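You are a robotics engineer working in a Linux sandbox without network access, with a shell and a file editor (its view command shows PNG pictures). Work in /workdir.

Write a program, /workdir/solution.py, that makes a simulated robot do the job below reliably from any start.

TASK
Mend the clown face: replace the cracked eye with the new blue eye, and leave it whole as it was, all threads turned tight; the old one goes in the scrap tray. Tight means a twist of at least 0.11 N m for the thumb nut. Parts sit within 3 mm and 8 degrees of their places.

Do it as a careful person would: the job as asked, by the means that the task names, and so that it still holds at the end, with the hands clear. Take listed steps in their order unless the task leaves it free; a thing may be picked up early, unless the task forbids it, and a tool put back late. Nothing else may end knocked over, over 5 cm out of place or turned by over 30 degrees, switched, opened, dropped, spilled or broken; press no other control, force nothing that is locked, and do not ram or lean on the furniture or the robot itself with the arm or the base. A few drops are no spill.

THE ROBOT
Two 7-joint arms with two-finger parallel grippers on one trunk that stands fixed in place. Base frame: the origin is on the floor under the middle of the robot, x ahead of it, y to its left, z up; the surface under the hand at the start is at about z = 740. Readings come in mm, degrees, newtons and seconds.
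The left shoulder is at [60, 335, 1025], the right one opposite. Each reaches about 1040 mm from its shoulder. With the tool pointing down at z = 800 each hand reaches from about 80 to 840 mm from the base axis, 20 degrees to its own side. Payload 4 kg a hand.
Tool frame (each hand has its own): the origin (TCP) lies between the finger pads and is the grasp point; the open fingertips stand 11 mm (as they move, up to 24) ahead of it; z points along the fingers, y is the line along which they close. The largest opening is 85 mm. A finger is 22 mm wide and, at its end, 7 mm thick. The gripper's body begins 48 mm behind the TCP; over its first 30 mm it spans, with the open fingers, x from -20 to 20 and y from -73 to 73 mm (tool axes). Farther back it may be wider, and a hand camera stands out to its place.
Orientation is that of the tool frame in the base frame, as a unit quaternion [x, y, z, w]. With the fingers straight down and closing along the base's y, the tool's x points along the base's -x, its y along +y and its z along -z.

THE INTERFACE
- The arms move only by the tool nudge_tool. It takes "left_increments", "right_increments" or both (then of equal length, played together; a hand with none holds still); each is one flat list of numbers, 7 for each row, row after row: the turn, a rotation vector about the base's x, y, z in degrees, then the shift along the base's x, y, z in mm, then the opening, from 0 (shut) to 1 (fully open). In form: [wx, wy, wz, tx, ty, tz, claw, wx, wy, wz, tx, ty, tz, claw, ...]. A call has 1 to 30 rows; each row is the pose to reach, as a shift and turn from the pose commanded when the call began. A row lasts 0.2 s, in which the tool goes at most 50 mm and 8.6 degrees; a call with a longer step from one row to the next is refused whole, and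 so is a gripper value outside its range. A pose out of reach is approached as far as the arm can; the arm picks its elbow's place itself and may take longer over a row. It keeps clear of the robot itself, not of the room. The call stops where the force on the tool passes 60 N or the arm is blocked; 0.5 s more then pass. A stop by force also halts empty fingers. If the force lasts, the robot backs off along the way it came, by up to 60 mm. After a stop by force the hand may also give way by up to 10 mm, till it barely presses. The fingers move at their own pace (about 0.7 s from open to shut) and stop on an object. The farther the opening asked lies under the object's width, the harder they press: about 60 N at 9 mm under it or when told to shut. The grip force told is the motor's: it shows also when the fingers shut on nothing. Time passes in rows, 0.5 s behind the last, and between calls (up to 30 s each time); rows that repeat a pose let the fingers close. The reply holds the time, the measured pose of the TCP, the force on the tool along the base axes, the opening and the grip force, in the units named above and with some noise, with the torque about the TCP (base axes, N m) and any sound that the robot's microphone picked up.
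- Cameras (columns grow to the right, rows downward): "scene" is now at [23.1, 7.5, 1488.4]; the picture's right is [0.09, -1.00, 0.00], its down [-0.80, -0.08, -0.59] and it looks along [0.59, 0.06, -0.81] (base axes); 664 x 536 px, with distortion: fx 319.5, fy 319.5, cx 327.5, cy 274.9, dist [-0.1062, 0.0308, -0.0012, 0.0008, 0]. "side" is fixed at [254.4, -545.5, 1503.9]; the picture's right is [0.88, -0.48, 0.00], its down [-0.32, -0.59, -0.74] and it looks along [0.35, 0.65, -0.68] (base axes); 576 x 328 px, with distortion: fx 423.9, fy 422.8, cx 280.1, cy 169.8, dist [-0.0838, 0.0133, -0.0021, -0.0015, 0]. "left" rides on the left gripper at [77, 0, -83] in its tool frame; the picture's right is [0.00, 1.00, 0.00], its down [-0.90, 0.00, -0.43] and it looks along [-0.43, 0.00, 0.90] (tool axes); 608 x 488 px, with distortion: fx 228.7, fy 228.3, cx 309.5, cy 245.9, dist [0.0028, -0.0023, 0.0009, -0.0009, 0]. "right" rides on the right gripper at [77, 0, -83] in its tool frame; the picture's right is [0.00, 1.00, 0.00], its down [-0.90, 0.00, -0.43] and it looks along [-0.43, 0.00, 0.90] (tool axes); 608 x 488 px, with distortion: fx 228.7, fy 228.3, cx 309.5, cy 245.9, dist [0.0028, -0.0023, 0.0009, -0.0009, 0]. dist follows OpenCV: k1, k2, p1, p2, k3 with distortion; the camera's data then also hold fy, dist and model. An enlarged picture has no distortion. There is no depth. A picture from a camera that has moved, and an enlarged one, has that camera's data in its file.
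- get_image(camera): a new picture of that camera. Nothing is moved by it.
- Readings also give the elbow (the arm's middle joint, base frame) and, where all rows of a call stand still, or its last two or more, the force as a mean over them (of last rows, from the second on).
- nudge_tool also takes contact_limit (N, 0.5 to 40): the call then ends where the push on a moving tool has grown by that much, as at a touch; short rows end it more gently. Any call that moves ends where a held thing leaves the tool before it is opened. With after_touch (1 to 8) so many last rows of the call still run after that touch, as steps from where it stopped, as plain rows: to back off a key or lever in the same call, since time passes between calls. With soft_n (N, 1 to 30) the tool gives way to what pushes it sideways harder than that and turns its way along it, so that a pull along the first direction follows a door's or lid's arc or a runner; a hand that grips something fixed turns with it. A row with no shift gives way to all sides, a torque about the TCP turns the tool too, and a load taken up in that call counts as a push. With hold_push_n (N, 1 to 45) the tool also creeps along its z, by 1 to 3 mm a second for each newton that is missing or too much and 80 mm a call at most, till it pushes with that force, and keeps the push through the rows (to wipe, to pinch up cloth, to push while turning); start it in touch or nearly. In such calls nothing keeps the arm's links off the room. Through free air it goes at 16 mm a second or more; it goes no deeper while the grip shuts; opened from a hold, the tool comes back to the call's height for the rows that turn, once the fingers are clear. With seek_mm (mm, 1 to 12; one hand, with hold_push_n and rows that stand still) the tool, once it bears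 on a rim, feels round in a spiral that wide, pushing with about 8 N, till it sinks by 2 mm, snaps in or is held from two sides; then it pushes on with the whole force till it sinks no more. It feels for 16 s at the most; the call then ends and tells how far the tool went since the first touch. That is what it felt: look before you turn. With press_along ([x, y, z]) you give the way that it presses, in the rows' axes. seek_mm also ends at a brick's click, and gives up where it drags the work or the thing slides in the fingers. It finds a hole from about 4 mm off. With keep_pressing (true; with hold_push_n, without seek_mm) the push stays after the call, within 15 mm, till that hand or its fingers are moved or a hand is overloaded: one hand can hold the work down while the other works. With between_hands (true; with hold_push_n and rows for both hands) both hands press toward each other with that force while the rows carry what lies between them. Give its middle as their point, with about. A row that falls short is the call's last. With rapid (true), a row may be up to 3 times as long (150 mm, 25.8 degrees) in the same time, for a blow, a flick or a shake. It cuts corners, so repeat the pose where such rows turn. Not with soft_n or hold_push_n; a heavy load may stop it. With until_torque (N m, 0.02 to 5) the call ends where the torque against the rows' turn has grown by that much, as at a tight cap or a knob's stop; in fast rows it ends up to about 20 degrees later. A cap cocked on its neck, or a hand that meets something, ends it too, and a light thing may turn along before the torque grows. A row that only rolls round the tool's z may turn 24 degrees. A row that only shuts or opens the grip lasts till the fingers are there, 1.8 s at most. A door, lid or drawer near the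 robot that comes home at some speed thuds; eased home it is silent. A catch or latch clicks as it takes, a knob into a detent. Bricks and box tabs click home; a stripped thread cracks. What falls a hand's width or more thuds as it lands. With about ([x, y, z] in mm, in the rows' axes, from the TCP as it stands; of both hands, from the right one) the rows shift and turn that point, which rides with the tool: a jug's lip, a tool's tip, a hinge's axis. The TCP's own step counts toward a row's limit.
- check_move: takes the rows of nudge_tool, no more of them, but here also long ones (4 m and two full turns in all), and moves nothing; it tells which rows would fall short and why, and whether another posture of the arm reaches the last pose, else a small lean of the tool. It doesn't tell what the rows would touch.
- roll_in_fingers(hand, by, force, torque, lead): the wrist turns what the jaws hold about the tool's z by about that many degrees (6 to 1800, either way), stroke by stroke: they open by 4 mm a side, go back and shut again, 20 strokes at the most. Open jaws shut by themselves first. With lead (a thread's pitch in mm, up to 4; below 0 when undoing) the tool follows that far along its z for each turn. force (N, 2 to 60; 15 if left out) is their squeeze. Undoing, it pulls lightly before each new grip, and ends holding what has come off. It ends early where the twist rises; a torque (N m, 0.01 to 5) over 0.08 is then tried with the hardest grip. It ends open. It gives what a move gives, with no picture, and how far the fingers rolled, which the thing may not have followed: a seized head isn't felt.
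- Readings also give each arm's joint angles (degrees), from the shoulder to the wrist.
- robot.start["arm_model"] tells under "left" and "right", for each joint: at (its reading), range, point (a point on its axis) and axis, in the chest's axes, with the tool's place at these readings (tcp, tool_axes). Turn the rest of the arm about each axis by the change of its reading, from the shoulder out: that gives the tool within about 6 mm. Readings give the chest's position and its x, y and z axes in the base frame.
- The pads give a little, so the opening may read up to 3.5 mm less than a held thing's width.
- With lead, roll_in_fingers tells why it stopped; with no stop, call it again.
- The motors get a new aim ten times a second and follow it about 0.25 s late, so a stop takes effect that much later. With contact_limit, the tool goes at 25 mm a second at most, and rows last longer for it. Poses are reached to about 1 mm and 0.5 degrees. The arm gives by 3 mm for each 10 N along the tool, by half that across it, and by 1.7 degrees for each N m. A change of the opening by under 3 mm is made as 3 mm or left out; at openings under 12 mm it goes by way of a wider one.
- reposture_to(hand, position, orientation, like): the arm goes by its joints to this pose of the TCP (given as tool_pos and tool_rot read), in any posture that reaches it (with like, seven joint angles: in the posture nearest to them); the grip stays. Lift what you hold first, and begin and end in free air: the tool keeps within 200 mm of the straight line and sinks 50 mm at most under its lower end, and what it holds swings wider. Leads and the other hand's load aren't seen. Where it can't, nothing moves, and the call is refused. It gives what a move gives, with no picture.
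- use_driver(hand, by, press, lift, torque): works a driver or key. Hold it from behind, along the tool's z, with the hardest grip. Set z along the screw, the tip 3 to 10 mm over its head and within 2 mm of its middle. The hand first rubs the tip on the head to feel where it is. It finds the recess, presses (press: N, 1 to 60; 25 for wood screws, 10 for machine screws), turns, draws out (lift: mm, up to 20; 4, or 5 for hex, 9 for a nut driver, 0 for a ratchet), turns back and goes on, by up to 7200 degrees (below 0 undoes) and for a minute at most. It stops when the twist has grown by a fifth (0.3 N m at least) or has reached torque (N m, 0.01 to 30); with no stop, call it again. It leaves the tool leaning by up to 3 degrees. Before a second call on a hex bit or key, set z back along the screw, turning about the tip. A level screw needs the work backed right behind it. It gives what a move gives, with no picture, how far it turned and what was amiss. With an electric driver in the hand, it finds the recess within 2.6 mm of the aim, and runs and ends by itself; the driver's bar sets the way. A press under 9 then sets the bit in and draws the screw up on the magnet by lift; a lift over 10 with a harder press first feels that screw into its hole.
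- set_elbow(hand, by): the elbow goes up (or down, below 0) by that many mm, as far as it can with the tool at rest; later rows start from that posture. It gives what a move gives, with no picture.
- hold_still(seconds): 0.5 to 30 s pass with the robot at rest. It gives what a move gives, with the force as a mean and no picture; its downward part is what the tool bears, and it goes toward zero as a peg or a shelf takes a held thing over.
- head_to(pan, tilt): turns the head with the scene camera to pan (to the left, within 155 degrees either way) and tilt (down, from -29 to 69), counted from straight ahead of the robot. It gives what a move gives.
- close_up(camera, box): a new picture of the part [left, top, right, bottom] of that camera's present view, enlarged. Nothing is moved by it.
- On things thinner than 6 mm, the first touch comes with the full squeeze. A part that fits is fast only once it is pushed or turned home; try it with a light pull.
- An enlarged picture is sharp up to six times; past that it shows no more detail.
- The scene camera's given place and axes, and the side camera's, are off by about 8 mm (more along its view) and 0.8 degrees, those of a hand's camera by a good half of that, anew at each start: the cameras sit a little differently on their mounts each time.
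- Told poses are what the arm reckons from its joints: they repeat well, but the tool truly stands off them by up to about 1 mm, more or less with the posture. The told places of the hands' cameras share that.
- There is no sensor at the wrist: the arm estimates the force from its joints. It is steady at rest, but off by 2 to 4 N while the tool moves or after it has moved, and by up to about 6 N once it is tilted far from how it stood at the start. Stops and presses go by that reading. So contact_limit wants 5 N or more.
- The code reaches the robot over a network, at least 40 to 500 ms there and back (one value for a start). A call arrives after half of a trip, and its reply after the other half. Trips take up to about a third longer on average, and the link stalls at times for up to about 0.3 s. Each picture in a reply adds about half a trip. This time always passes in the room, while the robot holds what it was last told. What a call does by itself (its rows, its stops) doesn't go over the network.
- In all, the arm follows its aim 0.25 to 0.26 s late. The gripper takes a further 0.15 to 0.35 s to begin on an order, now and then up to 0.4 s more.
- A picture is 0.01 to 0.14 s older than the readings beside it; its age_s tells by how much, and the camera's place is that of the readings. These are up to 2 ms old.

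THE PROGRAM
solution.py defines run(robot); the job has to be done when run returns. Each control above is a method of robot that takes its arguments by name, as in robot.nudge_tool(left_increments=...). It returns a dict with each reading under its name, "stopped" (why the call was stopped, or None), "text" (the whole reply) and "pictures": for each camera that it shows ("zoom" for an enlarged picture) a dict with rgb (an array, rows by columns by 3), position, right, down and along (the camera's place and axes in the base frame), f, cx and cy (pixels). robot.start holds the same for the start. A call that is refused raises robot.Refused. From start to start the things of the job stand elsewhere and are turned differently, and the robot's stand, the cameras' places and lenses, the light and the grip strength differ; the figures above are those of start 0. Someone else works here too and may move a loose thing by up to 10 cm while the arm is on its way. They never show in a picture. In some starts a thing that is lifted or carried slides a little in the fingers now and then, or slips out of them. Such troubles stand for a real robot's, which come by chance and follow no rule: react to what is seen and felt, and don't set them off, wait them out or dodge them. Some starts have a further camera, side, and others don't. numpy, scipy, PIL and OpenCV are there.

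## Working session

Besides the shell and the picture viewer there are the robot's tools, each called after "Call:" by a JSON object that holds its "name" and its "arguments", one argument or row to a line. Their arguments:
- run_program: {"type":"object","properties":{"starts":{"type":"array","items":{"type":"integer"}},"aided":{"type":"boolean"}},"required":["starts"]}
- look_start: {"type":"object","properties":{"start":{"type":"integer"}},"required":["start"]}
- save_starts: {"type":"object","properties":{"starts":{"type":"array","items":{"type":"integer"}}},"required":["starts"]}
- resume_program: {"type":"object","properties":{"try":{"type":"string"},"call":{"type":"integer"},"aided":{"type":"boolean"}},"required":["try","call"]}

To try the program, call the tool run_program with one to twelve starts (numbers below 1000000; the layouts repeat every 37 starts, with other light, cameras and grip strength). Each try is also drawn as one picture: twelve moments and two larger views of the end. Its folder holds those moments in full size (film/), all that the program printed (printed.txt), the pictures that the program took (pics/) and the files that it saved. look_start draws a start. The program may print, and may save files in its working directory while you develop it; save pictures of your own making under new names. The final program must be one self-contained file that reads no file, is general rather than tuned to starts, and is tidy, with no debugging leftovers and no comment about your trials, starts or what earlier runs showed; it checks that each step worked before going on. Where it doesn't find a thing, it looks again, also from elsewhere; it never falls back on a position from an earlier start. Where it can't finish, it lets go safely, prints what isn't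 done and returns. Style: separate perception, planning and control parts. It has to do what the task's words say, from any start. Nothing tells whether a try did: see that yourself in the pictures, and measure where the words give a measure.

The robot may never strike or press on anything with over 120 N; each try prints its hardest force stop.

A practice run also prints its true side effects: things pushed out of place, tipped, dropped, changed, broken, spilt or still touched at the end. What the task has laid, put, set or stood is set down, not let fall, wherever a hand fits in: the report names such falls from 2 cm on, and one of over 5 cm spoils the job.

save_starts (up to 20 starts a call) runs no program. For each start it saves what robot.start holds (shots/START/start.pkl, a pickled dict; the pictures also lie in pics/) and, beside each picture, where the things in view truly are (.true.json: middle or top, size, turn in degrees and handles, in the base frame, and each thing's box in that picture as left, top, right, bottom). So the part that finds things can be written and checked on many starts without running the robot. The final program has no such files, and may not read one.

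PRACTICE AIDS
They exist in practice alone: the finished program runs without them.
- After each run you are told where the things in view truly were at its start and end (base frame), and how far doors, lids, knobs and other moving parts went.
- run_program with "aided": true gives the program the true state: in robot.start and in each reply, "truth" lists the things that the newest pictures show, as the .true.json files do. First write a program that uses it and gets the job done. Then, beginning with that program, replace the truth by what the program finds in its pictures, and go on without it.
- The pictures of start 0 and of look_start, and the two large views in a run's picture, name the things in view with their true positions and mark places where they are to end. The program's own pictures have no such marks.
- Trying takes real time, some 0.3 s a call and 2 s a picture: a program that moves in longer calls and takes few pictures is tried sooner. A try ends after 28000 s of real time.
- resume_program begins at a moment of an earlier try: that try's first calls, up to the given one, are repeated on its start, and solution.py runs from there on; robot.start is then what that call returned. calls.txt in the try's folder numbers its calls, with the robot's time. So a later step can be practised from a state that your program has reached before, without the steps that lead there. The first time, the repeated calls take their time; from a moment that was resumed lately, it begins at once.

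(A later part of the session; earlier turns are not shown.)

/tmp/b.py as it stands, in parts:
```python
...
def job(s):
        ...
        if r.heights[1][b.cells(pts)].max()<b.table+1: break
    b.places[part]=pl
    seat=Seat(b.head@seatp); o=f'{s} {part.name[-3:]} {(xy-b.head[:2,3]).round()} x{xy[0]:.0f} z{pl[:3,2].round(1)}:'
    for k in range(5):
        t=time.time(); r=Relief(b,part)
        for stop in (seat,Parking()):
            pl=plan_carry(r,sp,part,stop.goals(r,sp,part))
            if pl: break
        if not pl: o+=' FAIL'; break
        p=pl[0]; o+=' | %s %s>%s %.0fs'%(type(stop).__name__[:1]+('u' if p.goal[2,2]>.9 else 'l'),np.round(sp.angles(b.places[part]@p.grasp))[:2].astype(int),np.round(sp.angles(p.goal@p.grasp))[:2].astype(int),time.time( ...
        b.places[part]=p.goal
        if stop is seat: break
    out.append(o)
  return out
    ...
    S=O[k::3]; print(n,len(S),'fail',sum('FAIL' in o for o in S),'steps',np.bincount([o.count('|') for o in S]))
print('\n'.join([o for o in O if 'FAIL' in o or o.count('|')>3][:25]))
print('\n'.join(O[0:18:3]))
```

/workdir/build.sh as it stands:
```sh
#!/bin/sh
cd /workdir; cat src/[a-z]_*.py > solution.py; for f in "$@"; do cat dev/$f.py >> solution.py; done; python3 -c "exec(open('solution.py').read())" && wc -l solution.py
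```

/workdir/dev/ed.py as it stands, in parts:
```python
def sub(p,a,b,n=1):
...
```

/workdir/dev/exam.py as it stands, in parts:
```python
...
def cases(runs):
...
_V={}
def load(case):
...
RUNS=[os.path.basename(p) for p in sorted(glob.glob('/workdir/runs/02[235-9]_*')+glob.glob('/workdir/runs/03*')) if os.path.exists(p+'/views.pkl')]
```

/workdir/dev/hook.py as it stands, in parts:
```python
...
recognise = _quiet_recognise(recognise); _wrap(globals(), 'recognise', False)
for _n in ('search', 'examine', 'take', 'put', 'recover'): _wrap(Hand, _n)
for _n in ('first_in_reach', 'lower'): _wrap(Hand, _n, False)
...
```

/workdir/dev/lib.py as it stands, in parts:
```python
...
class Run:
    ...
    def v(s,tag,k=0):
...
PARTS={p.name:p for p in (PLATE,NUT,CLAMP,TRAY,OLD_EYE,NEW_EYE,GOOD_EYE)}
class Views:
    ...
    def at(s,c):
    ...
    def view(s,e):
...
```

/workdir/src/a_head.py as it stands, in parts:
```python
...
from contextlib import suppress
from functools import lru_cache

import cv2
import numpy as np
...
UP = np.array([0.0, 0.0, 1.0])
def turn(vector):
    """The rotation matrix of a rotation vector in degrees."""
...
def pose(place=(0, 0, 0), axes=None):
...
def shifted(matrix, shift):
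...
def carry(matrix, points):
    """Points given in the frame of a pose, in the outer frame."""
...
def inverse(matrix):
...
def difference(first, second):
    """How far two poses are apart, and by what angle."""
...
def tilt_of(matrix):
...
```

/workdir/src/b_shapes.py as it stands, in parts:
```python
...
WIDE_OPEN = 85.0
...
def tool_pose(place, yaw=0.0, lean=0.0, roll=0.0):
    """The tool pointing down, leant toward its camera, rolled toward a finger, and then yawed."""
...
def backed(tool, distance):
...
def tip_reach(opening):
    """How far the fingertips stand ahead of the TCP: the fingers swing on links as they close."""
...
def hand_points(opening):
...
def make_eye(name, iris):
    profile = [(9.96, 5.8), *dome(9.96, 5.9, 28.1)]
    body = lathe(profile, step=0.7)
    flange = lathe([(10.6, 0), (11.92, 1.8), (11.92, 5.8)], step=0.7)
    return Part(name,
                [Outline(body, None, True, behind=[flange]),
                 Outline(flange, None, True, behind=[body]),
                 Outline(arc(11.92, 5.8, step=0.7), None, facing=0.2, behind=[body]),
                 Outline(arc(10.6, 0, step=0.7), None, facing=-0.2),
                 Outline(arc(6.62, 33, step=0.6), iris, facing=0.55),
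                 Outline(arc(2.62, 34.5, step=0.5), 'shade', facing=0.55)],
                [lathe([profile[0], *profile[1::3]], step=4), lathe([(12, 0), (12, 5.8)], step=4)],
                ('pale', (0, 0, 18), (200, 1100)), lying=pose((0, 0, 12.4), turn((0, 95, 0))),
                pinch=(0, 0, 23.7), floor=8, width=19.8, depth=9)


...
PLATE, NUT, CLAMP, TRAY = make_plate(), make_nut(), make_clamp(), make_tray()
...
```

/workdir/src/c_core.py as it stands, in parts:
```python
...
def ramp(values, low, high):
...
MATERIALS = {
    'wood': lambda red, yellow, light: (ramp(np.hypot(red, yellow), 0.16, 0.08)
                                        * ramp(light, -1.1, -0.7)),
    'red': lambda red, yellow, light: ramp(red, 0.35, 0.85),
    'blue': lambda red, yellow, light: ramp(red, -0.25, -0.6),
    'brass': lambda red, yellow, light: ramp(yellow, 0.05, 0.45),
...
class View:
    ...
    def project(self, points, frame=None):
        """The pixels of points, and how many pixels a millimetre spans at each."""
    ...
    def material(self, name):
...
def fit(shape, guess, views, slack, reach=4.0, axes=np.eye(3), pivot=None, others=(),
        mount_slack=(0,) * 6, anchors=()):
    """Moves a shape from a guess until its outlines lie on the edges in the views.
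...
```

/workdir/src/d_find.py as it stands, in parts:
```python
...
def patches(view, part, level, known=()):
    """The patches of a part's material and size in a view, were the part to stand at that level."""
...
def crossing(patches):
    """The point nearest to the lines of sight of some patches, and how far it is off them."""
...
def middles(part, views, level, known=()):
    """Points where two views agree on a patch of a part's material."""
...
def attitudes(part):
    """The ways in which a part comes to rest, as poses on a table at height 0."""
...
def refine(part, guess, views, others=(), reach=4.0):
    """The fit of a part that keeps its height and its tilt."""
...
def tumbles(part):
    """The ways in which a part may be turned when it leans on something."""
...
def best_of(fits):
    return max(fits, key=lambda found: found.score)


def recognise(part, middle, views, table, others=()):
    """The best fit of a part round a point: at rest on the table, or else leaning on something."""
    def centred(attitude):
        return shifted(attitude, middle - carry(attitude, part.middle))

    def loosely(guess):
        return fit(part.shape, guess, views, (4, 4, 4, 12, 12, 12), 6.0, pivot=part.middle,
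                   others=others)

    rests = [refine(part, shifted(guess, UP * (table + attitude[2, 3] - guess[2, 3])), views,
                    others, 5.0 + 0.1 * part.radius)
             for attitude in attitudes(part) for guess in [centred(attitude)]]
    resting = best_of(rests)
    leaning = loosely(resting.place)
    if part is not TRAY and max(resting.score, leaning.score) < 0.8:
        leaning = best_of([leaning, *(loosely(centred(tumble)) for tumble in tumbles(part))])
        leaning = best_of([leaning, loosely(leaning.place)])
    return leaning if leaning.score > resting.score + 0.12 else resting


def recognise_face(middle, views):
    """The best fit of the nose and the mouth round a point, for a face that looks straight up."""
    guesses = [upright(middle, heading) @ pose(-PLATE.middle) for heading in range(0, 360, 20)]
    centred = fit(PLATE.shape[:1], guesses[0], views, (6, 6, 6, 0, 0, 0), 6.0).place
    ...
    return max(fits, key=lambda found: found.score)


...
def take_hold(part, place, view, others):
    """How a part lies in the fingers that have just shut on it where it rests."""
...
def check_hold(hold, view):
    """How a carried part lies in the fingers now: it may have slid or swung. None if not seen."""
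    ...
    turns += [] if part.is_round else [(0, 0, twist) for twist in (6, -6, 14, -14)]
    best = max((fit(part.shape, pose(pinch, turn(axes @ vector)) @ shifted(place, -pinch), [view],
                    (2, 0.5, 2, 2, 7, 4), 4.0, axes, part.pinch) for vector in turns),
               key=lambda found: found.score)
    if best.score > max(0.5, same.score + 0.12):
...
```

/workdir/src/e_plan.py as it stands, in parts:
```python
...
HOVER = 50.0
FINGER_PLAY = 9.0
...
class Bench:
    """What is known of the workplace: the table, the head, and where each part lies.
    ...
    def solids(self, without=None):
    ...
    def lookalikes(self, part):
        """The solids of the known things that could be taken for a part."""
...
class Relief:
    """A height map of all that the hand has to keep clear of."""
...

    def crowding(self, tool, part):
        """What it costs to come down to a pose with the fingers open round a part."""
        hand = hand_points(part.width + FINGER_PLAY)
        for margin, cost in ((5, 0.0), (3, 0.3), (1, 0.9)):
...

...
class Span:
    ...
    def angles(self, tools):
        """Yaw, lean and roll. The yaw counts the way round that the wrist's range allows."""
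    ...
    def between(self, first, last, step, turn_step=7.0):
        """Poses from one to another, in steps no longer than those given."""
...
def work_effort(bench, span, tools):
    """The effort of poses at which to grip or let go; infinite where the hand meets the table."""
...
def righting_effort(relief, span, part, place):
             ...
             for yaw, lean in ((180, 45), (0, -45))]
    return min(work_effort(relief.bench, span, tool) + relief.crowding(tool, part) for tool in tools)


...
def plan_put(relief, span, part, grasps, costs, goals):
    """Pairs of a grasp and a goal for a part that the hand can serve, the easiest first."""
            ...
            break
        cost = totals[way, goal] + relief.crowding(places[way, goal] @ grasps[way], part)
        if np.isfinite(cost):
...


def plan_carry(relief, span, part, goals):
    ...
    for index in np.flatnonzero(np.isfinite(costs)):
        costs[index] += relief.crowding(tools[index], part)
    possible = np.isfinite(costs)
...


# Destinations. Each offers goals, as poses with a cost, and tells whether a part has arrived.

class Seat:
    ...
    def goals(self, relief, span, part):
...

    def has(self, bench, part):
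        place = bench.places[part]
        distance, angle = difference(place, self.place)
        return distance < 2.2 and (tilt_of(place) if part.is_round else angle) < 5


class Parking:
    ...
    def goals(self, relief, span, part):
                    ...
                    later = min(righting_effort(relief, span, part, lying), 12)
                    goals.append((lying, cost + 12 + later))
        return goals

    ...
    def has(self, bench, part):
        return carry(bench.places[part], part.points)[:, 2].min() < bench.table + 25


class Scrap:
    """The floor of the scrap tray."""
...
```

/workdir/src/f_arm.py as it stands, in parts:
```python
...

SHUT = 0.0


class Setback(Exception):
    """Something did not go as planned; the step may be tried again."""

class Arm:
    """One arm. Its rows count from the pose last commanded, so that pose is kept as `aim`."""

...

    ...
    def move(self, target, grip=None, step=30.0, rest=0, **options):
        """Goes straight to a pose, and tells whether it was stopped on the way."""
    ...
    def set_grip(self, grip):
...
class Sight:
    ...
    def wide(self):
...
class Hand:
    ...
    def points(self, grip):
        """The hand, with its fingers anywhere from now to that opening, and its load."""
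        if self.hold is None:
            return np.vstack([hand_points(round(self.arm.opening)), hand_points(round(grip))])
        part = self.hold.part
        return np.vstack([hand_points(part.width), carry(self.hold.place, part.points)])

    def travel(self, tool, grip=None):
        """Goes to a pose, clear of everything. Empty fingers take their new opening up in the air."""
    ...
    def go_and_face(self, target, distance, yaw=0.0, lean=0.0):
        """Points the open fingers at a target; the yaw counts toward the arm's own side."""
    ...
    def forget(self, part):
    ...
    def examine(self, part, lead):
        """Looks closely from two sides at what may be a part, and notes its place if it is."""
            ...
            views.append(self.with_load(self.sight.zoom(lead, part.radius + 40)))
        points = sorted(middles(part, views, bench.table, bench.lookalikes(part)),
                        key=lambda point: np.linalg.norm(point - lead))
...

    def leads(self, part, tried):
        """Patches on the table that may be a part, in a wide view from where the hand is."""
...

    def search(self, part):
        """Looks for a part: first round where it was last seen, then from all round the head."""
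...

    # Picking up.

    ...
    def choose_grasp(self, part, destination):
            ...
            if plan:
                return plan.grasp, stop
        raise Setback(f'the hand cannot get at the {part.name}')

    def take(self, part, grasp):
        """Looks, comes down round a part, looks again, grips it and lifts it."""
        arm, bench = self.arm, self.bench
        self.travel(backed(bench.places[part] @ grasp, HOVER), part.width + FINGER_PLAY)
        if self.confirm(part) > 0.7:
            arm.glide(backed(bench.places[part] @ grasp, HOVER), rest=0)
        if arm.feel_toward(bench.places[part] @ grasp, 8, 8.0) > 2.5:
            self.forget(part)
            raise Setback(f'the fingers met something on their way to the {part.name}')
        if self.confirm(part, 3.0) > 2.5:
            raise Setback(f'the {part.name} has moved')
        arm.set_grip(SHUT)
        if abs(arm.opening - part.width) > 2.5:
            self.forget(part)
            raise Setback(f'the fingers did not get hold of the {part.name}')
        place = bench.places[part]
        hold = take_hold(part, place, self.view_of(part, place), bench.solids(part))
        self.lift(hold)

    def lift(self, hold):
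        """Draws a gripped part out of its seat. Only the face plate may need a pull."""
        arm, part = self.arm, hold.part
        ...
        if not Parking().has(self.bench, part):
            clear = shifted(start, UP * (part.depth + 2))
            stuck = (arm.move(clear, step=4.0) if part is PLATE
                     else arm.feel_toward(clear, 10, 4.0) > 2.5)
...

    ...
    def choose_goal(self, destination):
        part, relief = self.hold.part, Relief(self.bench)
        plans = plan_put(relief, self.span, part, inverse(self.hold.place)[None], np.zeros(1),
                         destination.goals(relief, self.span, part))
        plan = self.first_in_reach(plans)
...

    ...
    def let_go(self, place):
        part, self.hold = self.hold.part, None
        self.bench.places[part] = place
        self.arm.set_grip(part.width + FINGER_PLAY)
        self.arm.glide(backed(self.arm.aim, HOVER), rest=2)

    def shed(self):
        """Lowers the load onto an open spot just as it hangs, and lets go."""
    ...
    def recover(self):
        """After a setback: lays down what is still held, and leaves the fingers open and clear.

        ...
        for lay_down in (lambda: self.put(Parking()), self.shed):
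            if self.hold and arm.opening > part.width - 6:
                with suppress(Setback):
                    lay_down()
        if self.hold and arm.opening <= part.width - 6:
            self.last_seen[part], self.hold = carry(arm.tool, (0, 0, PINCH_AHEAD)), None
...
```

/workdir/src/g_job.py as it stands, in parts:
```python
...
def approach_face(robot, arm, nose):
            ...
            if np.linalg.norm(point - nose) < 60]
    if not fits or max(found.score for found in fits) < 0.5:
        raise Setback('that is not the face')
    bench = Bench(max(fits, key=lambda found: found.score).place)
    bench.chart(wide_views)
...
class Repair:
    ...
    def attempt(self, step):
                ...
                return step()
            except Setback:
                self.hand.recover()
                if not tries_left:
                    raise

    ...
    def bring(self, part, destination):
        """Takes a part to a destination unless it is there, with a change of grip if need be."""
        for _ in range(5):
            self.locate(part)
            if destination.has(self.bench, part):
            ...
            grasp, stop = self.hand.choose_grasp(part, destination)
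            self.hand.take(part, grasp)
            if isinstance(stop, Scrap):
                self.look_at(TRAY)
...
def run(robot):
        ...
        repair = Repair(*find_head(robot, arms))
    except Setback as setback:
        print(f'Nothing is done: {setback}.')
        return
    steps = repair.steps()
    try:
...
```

```bash
cd /workdir && cat > /tmp/a5.py <<'EOF'
exec(open('/workdir/dev/exam.py').read())
from multiprocessing import Pool
MATERIALS['pale']=lambda red,yellow,light: ramp(red + yellow, 0, -0.26) * ramp(light, -0.9, -0.5)
VAR={'old':[(-.7,-.13)],'-.5':[(-.5,-.13)],'-.6':[(-.6,-.13)],'both':[(-.7,-.13),(-.45,-.13)],'both2':[(-.75,-.10),(-.45,-.10)]}
def pat(v,part,b,var):
    out=[]
    for li,ch in var:
        v.material('pale'); red,yel,light=v._colours
        v._materials['pale']=ramp(red+yel,0,2*ch)*ramp(light,li-.2,li+.2)
        out+=patches(v,part,b.table,b.lookalikes(part))
    return out
def job(r):
    out=[]
    for c in cases([r]):
        if 'eye' not in c[1] or 'clamp' in c[1]: continue
        part,lead,vs,b,t=load(c)
        if t is None: continue
        V=_V[r]; w=V.view([e for e in V.L if e['n']<=c[3] and e['pic']['f']<240][-1]); T=np.array(t['centre'])
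        kind=('tray' if r=='023_start4' and 'crack' in c[1] else 'other' if c[3]>100 else 'first')+c[1][:3]
        for k,var in VAR.items():
            P=[pat(v,part,b,var) for v in vs]; X=[crossing((a,c_)) for a in P[0] for c_ in P[1]]
            d=min([np.linalg.norm(p-T) for p,m in X if m<2+.15*part.radius]+[99])
            W=pat(w,part,b,var); px=w.project(T)[0]
            dw=min([np.linalg.norm(p.pixel-px)/w.project(T)[1] for p in W]+[99])
            out.append((kind,k,d,dw,len(W)))
    return out
with Pool(2) as P: O=sum(P.map(job,RUNS),[])
for key in dict.fromkeys(sorted(o[:2] for o in O)):
    A=np.array([o[2:] for o in O if o[:2]==key]); print(*key,len(A),'close ok',(A[:,0]<10).sum(),'med',np.median(A[:,0]).round(1),'wide ok',(A[:,1]<12).sum(),'n',A[:,2].mean().round(1))
EOF
time python3 /tmp/a5.py
```

```text
firstnew -.5 24 close ok 24 med 2.1 wide ok 24 n 2.7
firstnew -.6 24 close ok 24 med 2.1 wide ok 24 n 2.5
firstnew both 24 close ok 24 med 1.8 wide ok 24 n 5.0
firstnew both2 24 close ok 24 med 2.1 wide ok 24 n 5.6
firstnew old 24 close ok 24 med 2.2 wide ok 24 n 2.6
othercra -.5 10 close ok 9 med 5.3 wide ok 10 n 1.6
othercra -.6 10 close ok 8 med 5.1 wide ok 10 n 1.8
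othercra both 10 close ok 10 med 4.9 wide ok 10 n 4.0
othercra both2 10 close ok 9 med 3.9 wide ok 8 n 3.9
othercra old 10 close ok 8 med 5.2 wide ok 10 n 2.6
othernew -.5 6 close ok 6 med 5.2 wide ok 6 n 2.3
othernew -.6 6 close ok 6 med 4.7 wide ok 6 n 2.8
othernew both 6 close ok 6 med 3.0 wide ok 6 n 6.5
othernew both2 6 close ok 6 med 2.6 wide ok 6 n 7.7
othernew old 6 close ok 6 med 4.4 wide ok 6 n 4.5
traycra -.5 10 close ok 8 med 3.2 wide ok 10 n 2.9
traycra -.6 10 close ok 3 med 20.7 wide ok 7 n 2.7
traycra both 10 close ok 9 med 3.6 wide ok 10 n 6.0
traycra both2 10 close ok 9 med 2.3 wide ok 10 n 6.6
traycra old 10 close ok 0 med 99.0 wide ok 3 n 3.2
real	0m4.877s
user	0m8.908s
sys	0m0.490s
```

```bash
cd /workdir && cat > /tmp/e4.py <<'EOF'
exec(open('/workdir/dev/ed.py').read())
sub('b_shapes.py',"('pale', (0, 0, 18), (200, 1100)), lying=pose((0, 0, 12.4), turn((0, 95, 0))),","('pale', (0, 0, 18), (110, 1100)), 0.6, pose((0, 0, 12.4), turn((0, 95, 0))),")
f='d_find.py'
between(f,'def recognise(','def recognise_face','''def recognise(part, middle, views, table, others=()):
    """The best fit of a part round a point: at rest on the table, or else leaning on something."""
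    def centred(attitude):
        return shifted(attitude, middle - carry(attitude, part.middle))

    def loosely(guess, reach=5.0):
        return fit(part.shape, guess, views, (5, 5, 5, 15, 15, 15), reach, pivot=part.middle,
                   others=others)

    resting = best_of(refine(part, pose([*centred(rest)[:2, 3], table], np.eye(3)) @ rest, views,
                             others, 5.0 + 0.1 * part.radius) for rest in attitudes(part))
    if part is TRAY:
        return resting
    fits = [loosely(resting.place)]
    if max(resting.score, fits[0].score) < 0.8:
        rough = sorted((loosely(centred(tumble), 12.0) for tumble in tumbles(part)),
                       key=lambda found: found.score)
        fits += [loosely(found.place) for found in rough[-3:]]
    leaning = best_of(fits)
    return leaning if leaning.score > max(0.72, resting.score + 0.1) else resting


''')
sub(f,"    return max(fits, key=lambda found: found.score)\n\n\ndef mount_by_fingers","    return best_of(fits)\n\n\ndef mount_by_fingers")
sub(f,'''    best = max((fit(part.shape, pose(pinch, turn(axes @ vector)) @ shifted(place, -pinch), [view],
                    (2, 0.5, 2, 2, 7, 4), 4.0, axes, part.pinch) for vector in turns),
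               key=lambda found: found.score)''','''    best = best_of(fit(part.shape, pose(pinch, turn(axes @ vector)) @ shifted(place, -pinch),
                       [view], (2, 0.5, 2, 2, 7, 4), 4.0, axes, part.pinch) for vector in turns)''')
f='e_plan.py'
sub(f,'''    def crowding(self, tool, part):
        """What it costs to come down to a pose with the fingers open round a part."""
        hand = hand_points(part.width + FINGER_PLAY)''','''    def crowding(self, tool, width):
        """What it costs to come down to a pose with the fingers open round a thing that wide."""
        hand = hand_points(round(width + FINGER_PLAY))''')
sub(f,'''    return min(work_effort(relief.bench, span, tool) + relief.crowding(tool, part) for tool in tools)''','''    return min(work_effort(relief.bench, span, tool) + relief.crowding(tool, part.width)
               for tool in tools)''')
sub(f,"relief.crowding(places[way, goal] @ grasps[way], part)","relief.crowding(places[way, goal] @ grasps[way], part.width)")
sub(f,"relief.crowding(tools[index], part)","relief.crowding(tools[index], part.width)")
sub(f,'''# Destinations. Each''','''def plan_snatch(relief, span, part):
    """A grasp from above across a part's whole breadth, whichever way round there is room.

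    Gives the grasp and that breadth, or None.
    """
    place, options = relief.bench.places[part], []
    for yaw, lean, roll in product(range(0, 360, 15), (0, 12, -12), (0, 12, -12)):
        frame = tool_pose(carry(place, part.centre), yaw, lean, roll)
        across = carry(inverse(frame) @ place, part.points)[:, 1]
        middle, breadth = (across.min() + across.max()) / 2, np.ptp(across)
        for aside in (0, 6, -6) if breadth < WIDE_OPEN - FINGER_PLAY else ():
            tool = frame @ pose((aside, middle, 4 - tip_reach(breadth)))
            cost = work_effort(relief.bench, span, tool) + relief.crowding(tool, breadth)
            options.append((cost + abs(aside) / 4 + breadth / 4, inverse(place) @ tool, breadth))
    best = min(options, key=lambda option: option[0], default=[np.inf])
    return best[1:] if np.isfinite(best[0]) else None


# Destinations. Each''')
sub(f,'''                    goals.append((lying, cost + 12 + later))''','''                    goals.append((lying, cost + 12 + later))
                    goals += [(place @ stance, cost + 40) for stance in part.standing[1:]]''')
sub(f,'''        return carry(bench.places[part], part.points)[:, 2].min() < bench.table + 25
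''','''        top = carry(bench.places[part], part.points)[:, 2].max()
        return top < bench.head[2, 3] + 5 and not Scrap().has(bench, part)
''')
sub(f,'''    def has(self, bench, part):
        middle = carry(inverse(bench.places[TRAY])''','''    def has(self, bench, part):
        if TRAY not in bench.places:
            return False
        middle = carry(inverse(bench.places[TRAY])''')
sub('a_head.py',"from functools import lru_cache\n","from functools import lru_cache\nfrom itertools import product\n")
f='f_arm.py'
sub(f,'''class Arm:''','''class Lost(Setback):
    """A part has been searched for in vain, so that further tries are of no use."""


class Arm:''')
sub(f,'''        if self.hold is None:
            return np.vstack([hand_points(round(self.arm.opening)), hand_points(round(grip))])
        part = self.hold.part
        return np.vstack([hand_points(part.width), carry(self.hold.place, part.points)])''','''        hold = self.hold
        more = carry(hold.place, hold.part.points) if hold else hand_points(round(grip))
        return np.vstack([hand_points(round(self.arm.opening)), more])''')
between(f,"        points = sorted(middles(part","    def leads(",'''        points = [point for point in middles(part, views, bench.table, bench.lookalikes(part))
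                  if -8 < point[2] - bench.table < 125]
        for point in sorted(points, key=lambda point: np.linalg.norm(point - lead))[:2]:
            found = recognise(part, point, views, bench.table, bench.solids(part))
            if found.score > part.sure:
                bench.places[part] = found.place
                return True
        return False

''')
between(f,"    def search(","    # Picking up.",'''    def follow_leads(self, part, near, tried):
        """Examines the few leads in view that are nearest to a point; tells if one was the part."""
        for _ in range(3):
            leads = self.leads(part, tried)
            if not leads:
                break
            tried.append(min(leads, key=lambda lead: np.linalg.norm(lead - near)))
            if self.examine(part, tried[-1]):
                return True
        return False

    def search(self, part):
        """Looks for a part: first round where it was last seen, then from all round the head."""
        head = self.bench.head[:3, 3]
        near = self.last_seen.get(part, head)
        outlooks = [near, *(head + (x, y, 0) for x, y in ((0, 0), (-130, 0), (0, 140), (0, -140)))]
        for yaw in (0, 80, -25, 40):
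            tried = []
            for target in outlooks:
                with suppress(Setback):
                    self.go_and_face([*target[:2], self.bench.table], 200, yaw)
                    if self.follow_leads(part, near, tried):
                        return
        raise Lost(f'the {part.name} is nowhere to be seen')

''')
sub(f,'''                return plan.grasp, stop
        raise Setback(f'the hand cannot get at the {part.name}')

    def take(self, part, grasp):
        """Looks, comes down round a part, looks again, grips it and lifts it."""
        arm, bench = self.arm, self.bench
        self.travel(backed(bench.places[part] @ grasp, HOVER), part.width + FINGER_PLAY)''','''                return plan.grasp, stop
        return None, None

    def fish_out(self, part):
        """Moves a part that offers no proper grip into the open, held whichever way it comes."""
        snatch = plan_snatch(Relief(self.bench, part), self.span, part)
        if snatch is None:
            self.forget(part)
            raise Setback(f'the hand cannot get at the {part.name}')
        self.take(part, *snatch)
        self.shed()
        self.forget(part)

    def take(self, part, grasp, breadth=None):
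        """Looks, comes down round a part, looks again, grips it and lifts it.

        With a breadth, the part may turn in the closing fingers, and any hold will do.
        """
        arm, bench = self.arm, self.bench
        least, most = (EMPTY, breadth + 2.5) if breadth else (part.width - 2.5, part.width + 2.5)
        self.travel(backed(bench.places[part] @ grasp, HOVER), (breadth or part.width) + FINGER_PLAY)''')
sub(f,"        if abs(arm.opening - part.width) > 2.5:\n            self.forget(part)","        if not least < arm.opening < most:\n            self.forget(part)")
sub(f,"SHUT = 0.0\n","SHUT = 0.0\nEMPTY = 5.0\n")
sub(f,'''        """Draws a gripped part out of its seat. Only the face plate may need a pull."""''','''        """Draws a gripped part out of its seat, gently at first. Only the plate may need a pull."""''')
sub(f,'''            clear = shifted(start, UP * (part.depth + 2))
''','''            arm.move(shifted(start, UP * 3), rest=2)
            clear = shifted(start, UP * (part.depth + 2))
''')
sub(f,'''        plans = plan_put(relief, self.span, part, inverse(self.hold.place)[None], np.zeros(1),
                         destination.goals(relief, self.span, part))''','''        # Now that the part is held, the fingertips may as well brush what it is put on.
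        grasp = backed(inverse(self.hold.place), 2.0)
        plans = plan_put(relief, self.span, part, grasp[None], np.zeros(1),
                         destination.goals(relief, self.span, part))''')
sub(f,"self.arm.set_grip(part.width + FINGER_PLAY)","self.arm.set_grip(min(self.arm.opening + FINGER_PLAY, WIDE_OPEN))")
sub(f,"if self.hold and arm.opening > part.width - 6:","if self.hold and arm.opening > EMPTY:")
sub(f,"if self.hold and arm.opening <= part.width - 6:","if self.hold and arm.opening <= EMPTY:")
f='g_job.py'
sub(f,'''            except Setback:
                self.hand.recover()
                if not tries_left:
                    raise''','''            except Setback as setback:
                self.hand.recover()
                if not tries_left or isinstance(setback, Lost):
                    raise''')
sub(f,'''            self.hand.take(part, grasp)
''','''            if stop is None:
                self.hand.fish_out(part)
                continue
            self.hand.take(part, grasp)
''')
sub(f,"    if not fits or max(found.score for found in fits) < 0.5:","    if not fits or best_of(fits).score < 0.5:")
sub(f,"Bench(max(fits, key=lambda found: found.score).place)","Bench(best_of(fits).place)")
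sub(f,"for _ in range(5):\n            self.locate","for _ in range(6):\n            self.locate")
sub('d_find.py',"refine(part, pose([*centred(rest)[:2, 3], table], np.eye(3)) @ rest, views,\n                             others,","refine(part, pose([*centred(rest)[:2, 3], table]) @ rest, views, others,\n                            ")
EOF
python3 /tmp/e4.py && sed -i "s/for _n in ('search', 'examine', 'take', 'put', 'recover')/for _n in ('search', 'examine', 'take', 'put', 'recover', 'fish_out', 'shed')/" dev/hook.py && ./build.sh && python3 - <<'EOF'
s=open('/tmp/b.py').read()
s=s.replace("if not pl: o+=' FAIL'; break","""if not pl:
            sn=plan_snatch(r,sp,part)
            o+=' FAIL' if sn is None else ' SNATCH %s %.0f %.0fs'%(np.round(sp.angles(b.places[part]@sn[0])),sn[1],time.time()-t)
            break""").replace("'FAIL' in o or","'FAIL' in o or 'SNATCH' in o or").replace("print('\\n'.join(O[0:18:3]))","")
open('/tmp/b.py','w').write(s)
EOF
python3 /tmp/b.py
```

```text
1825 solution.py
[6552, 3276, 78, 1404] 56
over 36 fail 0 steps [ 1  0 19 14  2]
lnut 36 fail 0 steps [ 5 22  9]
leye 36 fail 1 steps [ 4 24  8]
1 nut [ 73. -35.] x728 z[-1.  -0.3  0. ]: SNATCH [  0.  -0. -12.] 21 1s
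2 nut [80. 55.] x735 z[-0.8  0.6  0. ]: SNATCH [15. 12.  0.] 19 1s
3 nut [94. 32.] x749 z[-0.  0. -1.]: | Pl [-20  20]>[ 0 20] 0s | Pl [ 0 45]>[-90 -45] 1s | Pl [-90   0]>[0 0] 0s | Su [ 0 40]>[-150  -50] 0s
3 nut [  55. -178.] x709 z[-0.3 -1.   0. ]: SNATCH [-15.  -0.   0.] 11 1s
4 eye [-128.   73.] x477 z[ 0.1 -1.  -0.1]: SNATCH [90.  0. -0.] 25 0s
6 nut [ 23. -65.] x678 z[-0.4 -0.9  0. ]: SNATCH [105. -12.  -0.] 20 0s
6 nut [ 80. -26.] x736 z[-0.7 -0.7  0. ]: SNATCH [-15.  12.  -0.] 17 0s
6 nut [ -6. -69.] x649 z[-0.  0. -1.]: | Pl [90  0]>[0 0] 1s | Pl [150 -55]>[ 0 35] 1s | Pl [0 0]>[150   0] 0s | Su [150 -45]>[ 0 45] 0s
10 eye [116. 124.] x771 z[-0.5  0.8 -0.1]: FAIL
12 eye [ 88. -35.] x742 z[ 0.2  1.  -0.1]: SNATCH [ 0. 12. -0.] 36 1s
13 nut [69. -1.] x724 z[ 0.  0. -1.]: SNATCH [-0. -0.  0.] 19 1s
15 eye [-87. -12.] x518 z[-0.9  0.5 -0.1]: SNATCH [-30.   0.  -0.] 24 0s
```

```bash
cd /workdir && cat > /tmp/a6.py <<'EOF'
exec(open('/workdir/dev/exam.py').read())
from multiprocessing import Pool
def job(r):
    V=Views(r); out=[]; hold=None
    for l in open(f'/workdir/runs/{r}/out.txt'):
        m=re.search(r'c(\d+)\] += (take_hold|check_hold) ',l)
        if not m: continue
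        v=V.at(int(m[1]))
        if m[2]=='take_hold':
            part=PARTS[re.search(r'take_hold (.*?) Hold',l)[1]]
            hold=take_hold(part,v.bench.places[part],v,v.bench.solids(part)) if 'eye' in part.name and part is not CLAMP else None
        elif hold:
            h=check_hold(hold,v); same=fit(part.shape,v.tool@hold.place,[v],(0,)*6,.8).score
            tl=re.search(r'tilt(\d+)',l)
            out.append('%s c%s %s %.2f same %.2f %s truetilt %s'%(r,m[1],part.name[:3],hold.score,same,'None' if h is None else 'same' if h is hold else 'SLID %.2f tilt %.1f d%.1f'%(h.score,tilt_of(v.tool@h.place),difference(h.place,hold.place)[0]),tl and tl[1]))
    return out
with Pool(2) as P: O=sum(P.map(job,RUNS),[])
print(len(O),np.percentile([float(o.split('same')[1].split()[0]) for o in O],[0,10,50]))
print(*[o for o in O if 'same truetilt 0' not in o and 'same truetilt 1' not in o],sep='\n')
EOF
python3 /tmp/a6.py
```

```text
40 [0.35 0.76 0.88]
022_start10 c166 cra 0.87 same 0.89 same truetilt 3
022_start6 c157 cra 0.85 same 0.69 SLID 0.83 tilt 2.0 d0.7 truetilt 2
023_start11 c207 cra 0.87 same 0.48 SLID 0.84 tilt 0.2 d0.6 truetilt 0
023_start2 c174 cra 0.89 same 0.35 SLID 0.98 tilt 96.3 d0.7 truetilt 94
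023_start2 c186 cra 0.89 same 0.74 SLID 0.97 tilt 24.5 d2.7 truetilt 22
```

```bash
cd /workdir && cat > dev/scen2.py <<'EOF'

_r = np.random.default_rng(SEED)
_ALL = [('thumb nut', 'Parking'), ('eye clamp', 'Parking'), ('cracked eye', 'Scrap'), ('new eye', 'Seat'), ('eye clamp', 'Seat'), ('thumb nut', 'Seat'), ('face plate', 'Seat')]
_SCEN = {s: [('drop', p, d, round(float(_r.uniform(0.1, 0.9)), 2)) for p, d in _ALL if _r.random() < (0.3 if p == 'face plate' else 0.5)] for s in range(20)}
for _s in (0, 11): _SCEN[_s] = [('overturn', 1)] + [f for f in _SCEN[_s] if f[1] != 'thumb nut']
EOF
echo "SEED = 1" > dev/seed.py; ./build.sh hook seed scen2 inject; rm -f out.txt; python3 -c "
import numpy as np;SEED=1;exec(open('dev/scen2.py').read())
for s in range(20): print(s,[(f[1][:9],f[2][:2],f[3]) if f[0]=='drop' else f for f in _SCEN[s]])"
```

```text
1962 solution.py
0 [('overturn', 1), ('cracked e', 'Sc', 0.86), ('new eye', 'Se', 0.44), ('face plat', 'Se', 0.7)]
1 [('eye clamp', 'Pa', 0.73), ('cracked e', 'Sc', 0.46), ('new eye', 'Se', 0.42), ('eye clamp', 'Se', 0.31), ('face plat', 'Se', 0.49)]
2 [('eye clamp', 'Se', 0.23)]
3 [('thumb nut', 'Pa', 0.6), ('eye clamp', 'Se', 0.52), ('thumb nut', 'Se', 0.15)]
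4 [('cracked e', 'Sc', 0.77), ('face plat', 'Se', 0.76)]
5 [('cracked e', 'Sc', 0.74), ('new eye', 'Se', 0.17)]
6 [('thumb nut', 'Pa', 0.32), ('eye clamp', 'Pa', 0.62), ('eye clamp', 'Se', 0.27)]
7 [('eye clamp', 'Pa', 0.49), ('new eye', 'Se', 0.57), ('eye clamp', 'Se', 0.64)]
8 [('cracked e', 'Sc', 0.71), ('new eye', 'Se', 0.77), ('eye clamp', 'Se', 0.76), ('thumb nut', 'Se', 0.4)]
9 [('eye clamp', 'Pa', 0.42), ('cracked e', 'Sc', 0.31), ('new eye', 'Se', 0.18), ('thumb nut', 'Se', 0.68)]
10 [('thumb nut', 'Pa', 0.79), ('new eye', 'Se', 0.53), ('eye clamp', 'Se', 0.9), ('thumb nut', 'Se', 0.31), ('face plat', 'Se', 0.31)]
11 [('overturn', 1), ('cracked e', 'Sc', 0.4), ('new eye', 'Se', 0.63), ('eye clamp', 'Se', 0.57)]
12 [('thumb nut', 'Pa', 0.46), ('eye clamp', 'Pa', 0.19), ('cracked e', 'Sc', 0.33), ('new eye', 'Se', 0.35)]
13 [('face plat', 'Se', 0.49)]
14 [('thumb nut', 'Pa', 0.21), ('new eye', 'Se', 0.72), ('thumb nut', 'Se', 0.87)]
15 [('thumb nut', 'Pa', 0.78), ('eye clamp', 'Pa', 0.69), ('cracked e', 'Sc', 0.41), ('new eye', 'Se', 0.77), ('eye clamp', 'Se', 0.88)]
16 [('eye clamp', 'Pa', 0.42), ('new eye', 'Se', 0.89), ('thumb nut', 'Se', 0.61)]
17 [('thumb nut', 'Pa', 0.5), ('eye clamp', 'Pa', 0.49), ('new eye', 'Se', 0.7), ('eye clamp', 'Se', 0.27), ('face plat', 'Se', 0.34)]
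18 [('eye clamp', 'Pa', 0.78), ('thumb nut', 'Se', 0.71), ('face plat', 'Se', 0.46)]
19 [('thumb nut', 'Pa', 0.48), ('eye clamp', 'Pa', 0.28), ('new eye', 'Se', 0.73)]
```

```bash
cd /workdir && ls && wc -l src/*.py solution.py && cat build.sh && cat dev/seed.py dev/scen2.py dev/inject.py
```

```text
build.sh
dev
m0.png
m1.png
m2.png
mont.py
pics
runs
shots
solution.py
src
src_022
start0
summ.py
   136 src/a_head.py
   204 src/b_shapes.py
   252 src/c_core.py
   164 src/d_find.py
   336 src/e_plan.py
   404 src/f_arm.py
   329 src/g_job.py
  1962 solution.py
  3787 total
#!/bin/sh
cd /workdir; cat src/[a-z]_*.py > solution.py; for f in "$@"; do cat dev/$f.py >> solution.py; done; python3 -c "exec(open('solution.py').read())" && wc -l solution.py
SEED = 1

_r = np.random.default_rng(SEED)
_ALL = [('thumb nut', 'Parking'), ('eye clamp', 'Parking'), ('cracked eye', 'Scrap'), ('new eye', 'Seat'), ('eye clamp', 'Seat'), ('thumb nut', 'Seat'), ('face plate', 'Seat')]
_SCEN = {s: [('drop', p, d, round(float(_r.uniform(0.1, 0.9)), 2)) for p, d in _ALL if _r.random() < (0.3 if p == 'face plate' else 0.5)] for s in range(20)}
for _s in (0, 11): _SCEN[_s] = [('overturn', 1)] + [f for f in _SCEN[_s] if f[1] != 'thumb nut']

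# ---------------------------------------------------------------- dev only: fault injection
_IDS = {3: [427, 172, 1120, 420, -187, 1088], 8: [436, 142, 1061, 433, -155, 1064], 5: [522, 150, 1024, 421, -185, 1075], 17: [505, 201, 1049, 478, -259, 1047], 9: [499, 215, 1036, 406, -217, 1106], 2: [442, 125, 1125, 461, -288, 1100], 11: [480, 255, 1019, 440, -135, 1056], 13: [518, 164, 1032, 472, -271, 1063], 6: [473, 268, 1021, 448, -103, 1053], 14: [412, 206, 1102, 436, -146, 1070], 19: [440, 133, 1123, 400, -226, 1128], 7: [425, 177, 1069, 434, -154, 1077], 0: [523, 148, 1033, 406, -216, 1108], 10: [439, 135, 1099, 506, -199, 1050], 18: [392, 240, 1107, 431, -159, 1104], 15: [406, 214, 1116, 413, -202, 1102], 12: [497, 220, 1061, 430, -163, 1110], 16: [448, 104, 1109, 520, -351, 1028], 4: [485, 246, 1038, 424, -178, 1098], 1: [412, 202, 1094, 439, -138, 1126]}

_PLAN = []
def _scenario(robot):
    p = np.r_[robot.start['left_tool_pos'], robot.start['right_tool_pos']]
    s = min(_IDS, key=lambda k: np.linalg.norm(p - _IDS[k]))
    _PLAN[:] = _SCEN.get(s, []); say('INJECT plan', s, _PLAN)
_put0, _travel0, _bring0, _run0 = Hand.put, Hand.travel, Repair.bring, run
def _put1(self, dest):
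    _S['dest'] = type(dest).__name__
    try: return _put0(self, dest)
    finally: _S['dest'] = None
def _travel1(self, tool, grip=None):
    for f in _PLAN:
        if self.hold and f[0] == 'drop' and f[1] == self.hold.part.name and (f[2] == _S.get('dest') or f[2] == 'Scrap' and not _S.get('dest')):
            _PLAN.remove(f); arm = self.arm
            route = plan_route(Relief(self.bench), self.span, arm.aim, tool, self.points(0))
            arm.glide(route[0], rest=1)
            way = [route[0]] + self.span.between(route[0], route[1], 5.0)
            k = int(round(f[3] * (len(way) - 1)))
            arm.glide(way[k], rest=1)
            say('INJECT drop', f, arm.tool[:3, 3])
            with suppress(Setback): arm.play([(arm.aim, 30)] * 2)
            with suppress(Setback): arm.play([(arm.aim, 0)] * 2)
            raise Setback('the part slipped out of the fingers (injected)')
    return _travel0(self, tool, grip)
class _Forced(Parking):
    def __init__(s, rest, tilt, headings): s.rest, s.tilt, s.headings = rest, tilt, headings
    def goals(s, relief, span, part): return [(upright((*spot, relief.bench.table), h) @ s.rest, cost) for spot, cost in relief.open_spots(part.radius) for h in s.headings]
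    def has(s, bench, part): return abs(tilt_of(bench.places[part]) - s.tilt) < 20
def _bring1(self, part, dest):
    _bring0(self, part, dest)
    for f in _PLAN:
        if f[0] == 'overturn' and part is NUT and type(dest) is Parking:
            _PLAN.remove(f); say('INJECT overturn')
            _bring0(self, NUT, _Forced(NUT.lying, 90, range(-60, 61, 10)))
            if f[1]: _bring0(self, NUT, _Forced(NUT.standing[1], 180, range(0, 360, 10)))
            say('INJECT done'); self.hand.forget(NUT); break
Hand.put, Hand.travel, Repair.bring = _put1, _travel1, _bring1
def run(robot):
    _scenario(robot); _run0(robot)
```

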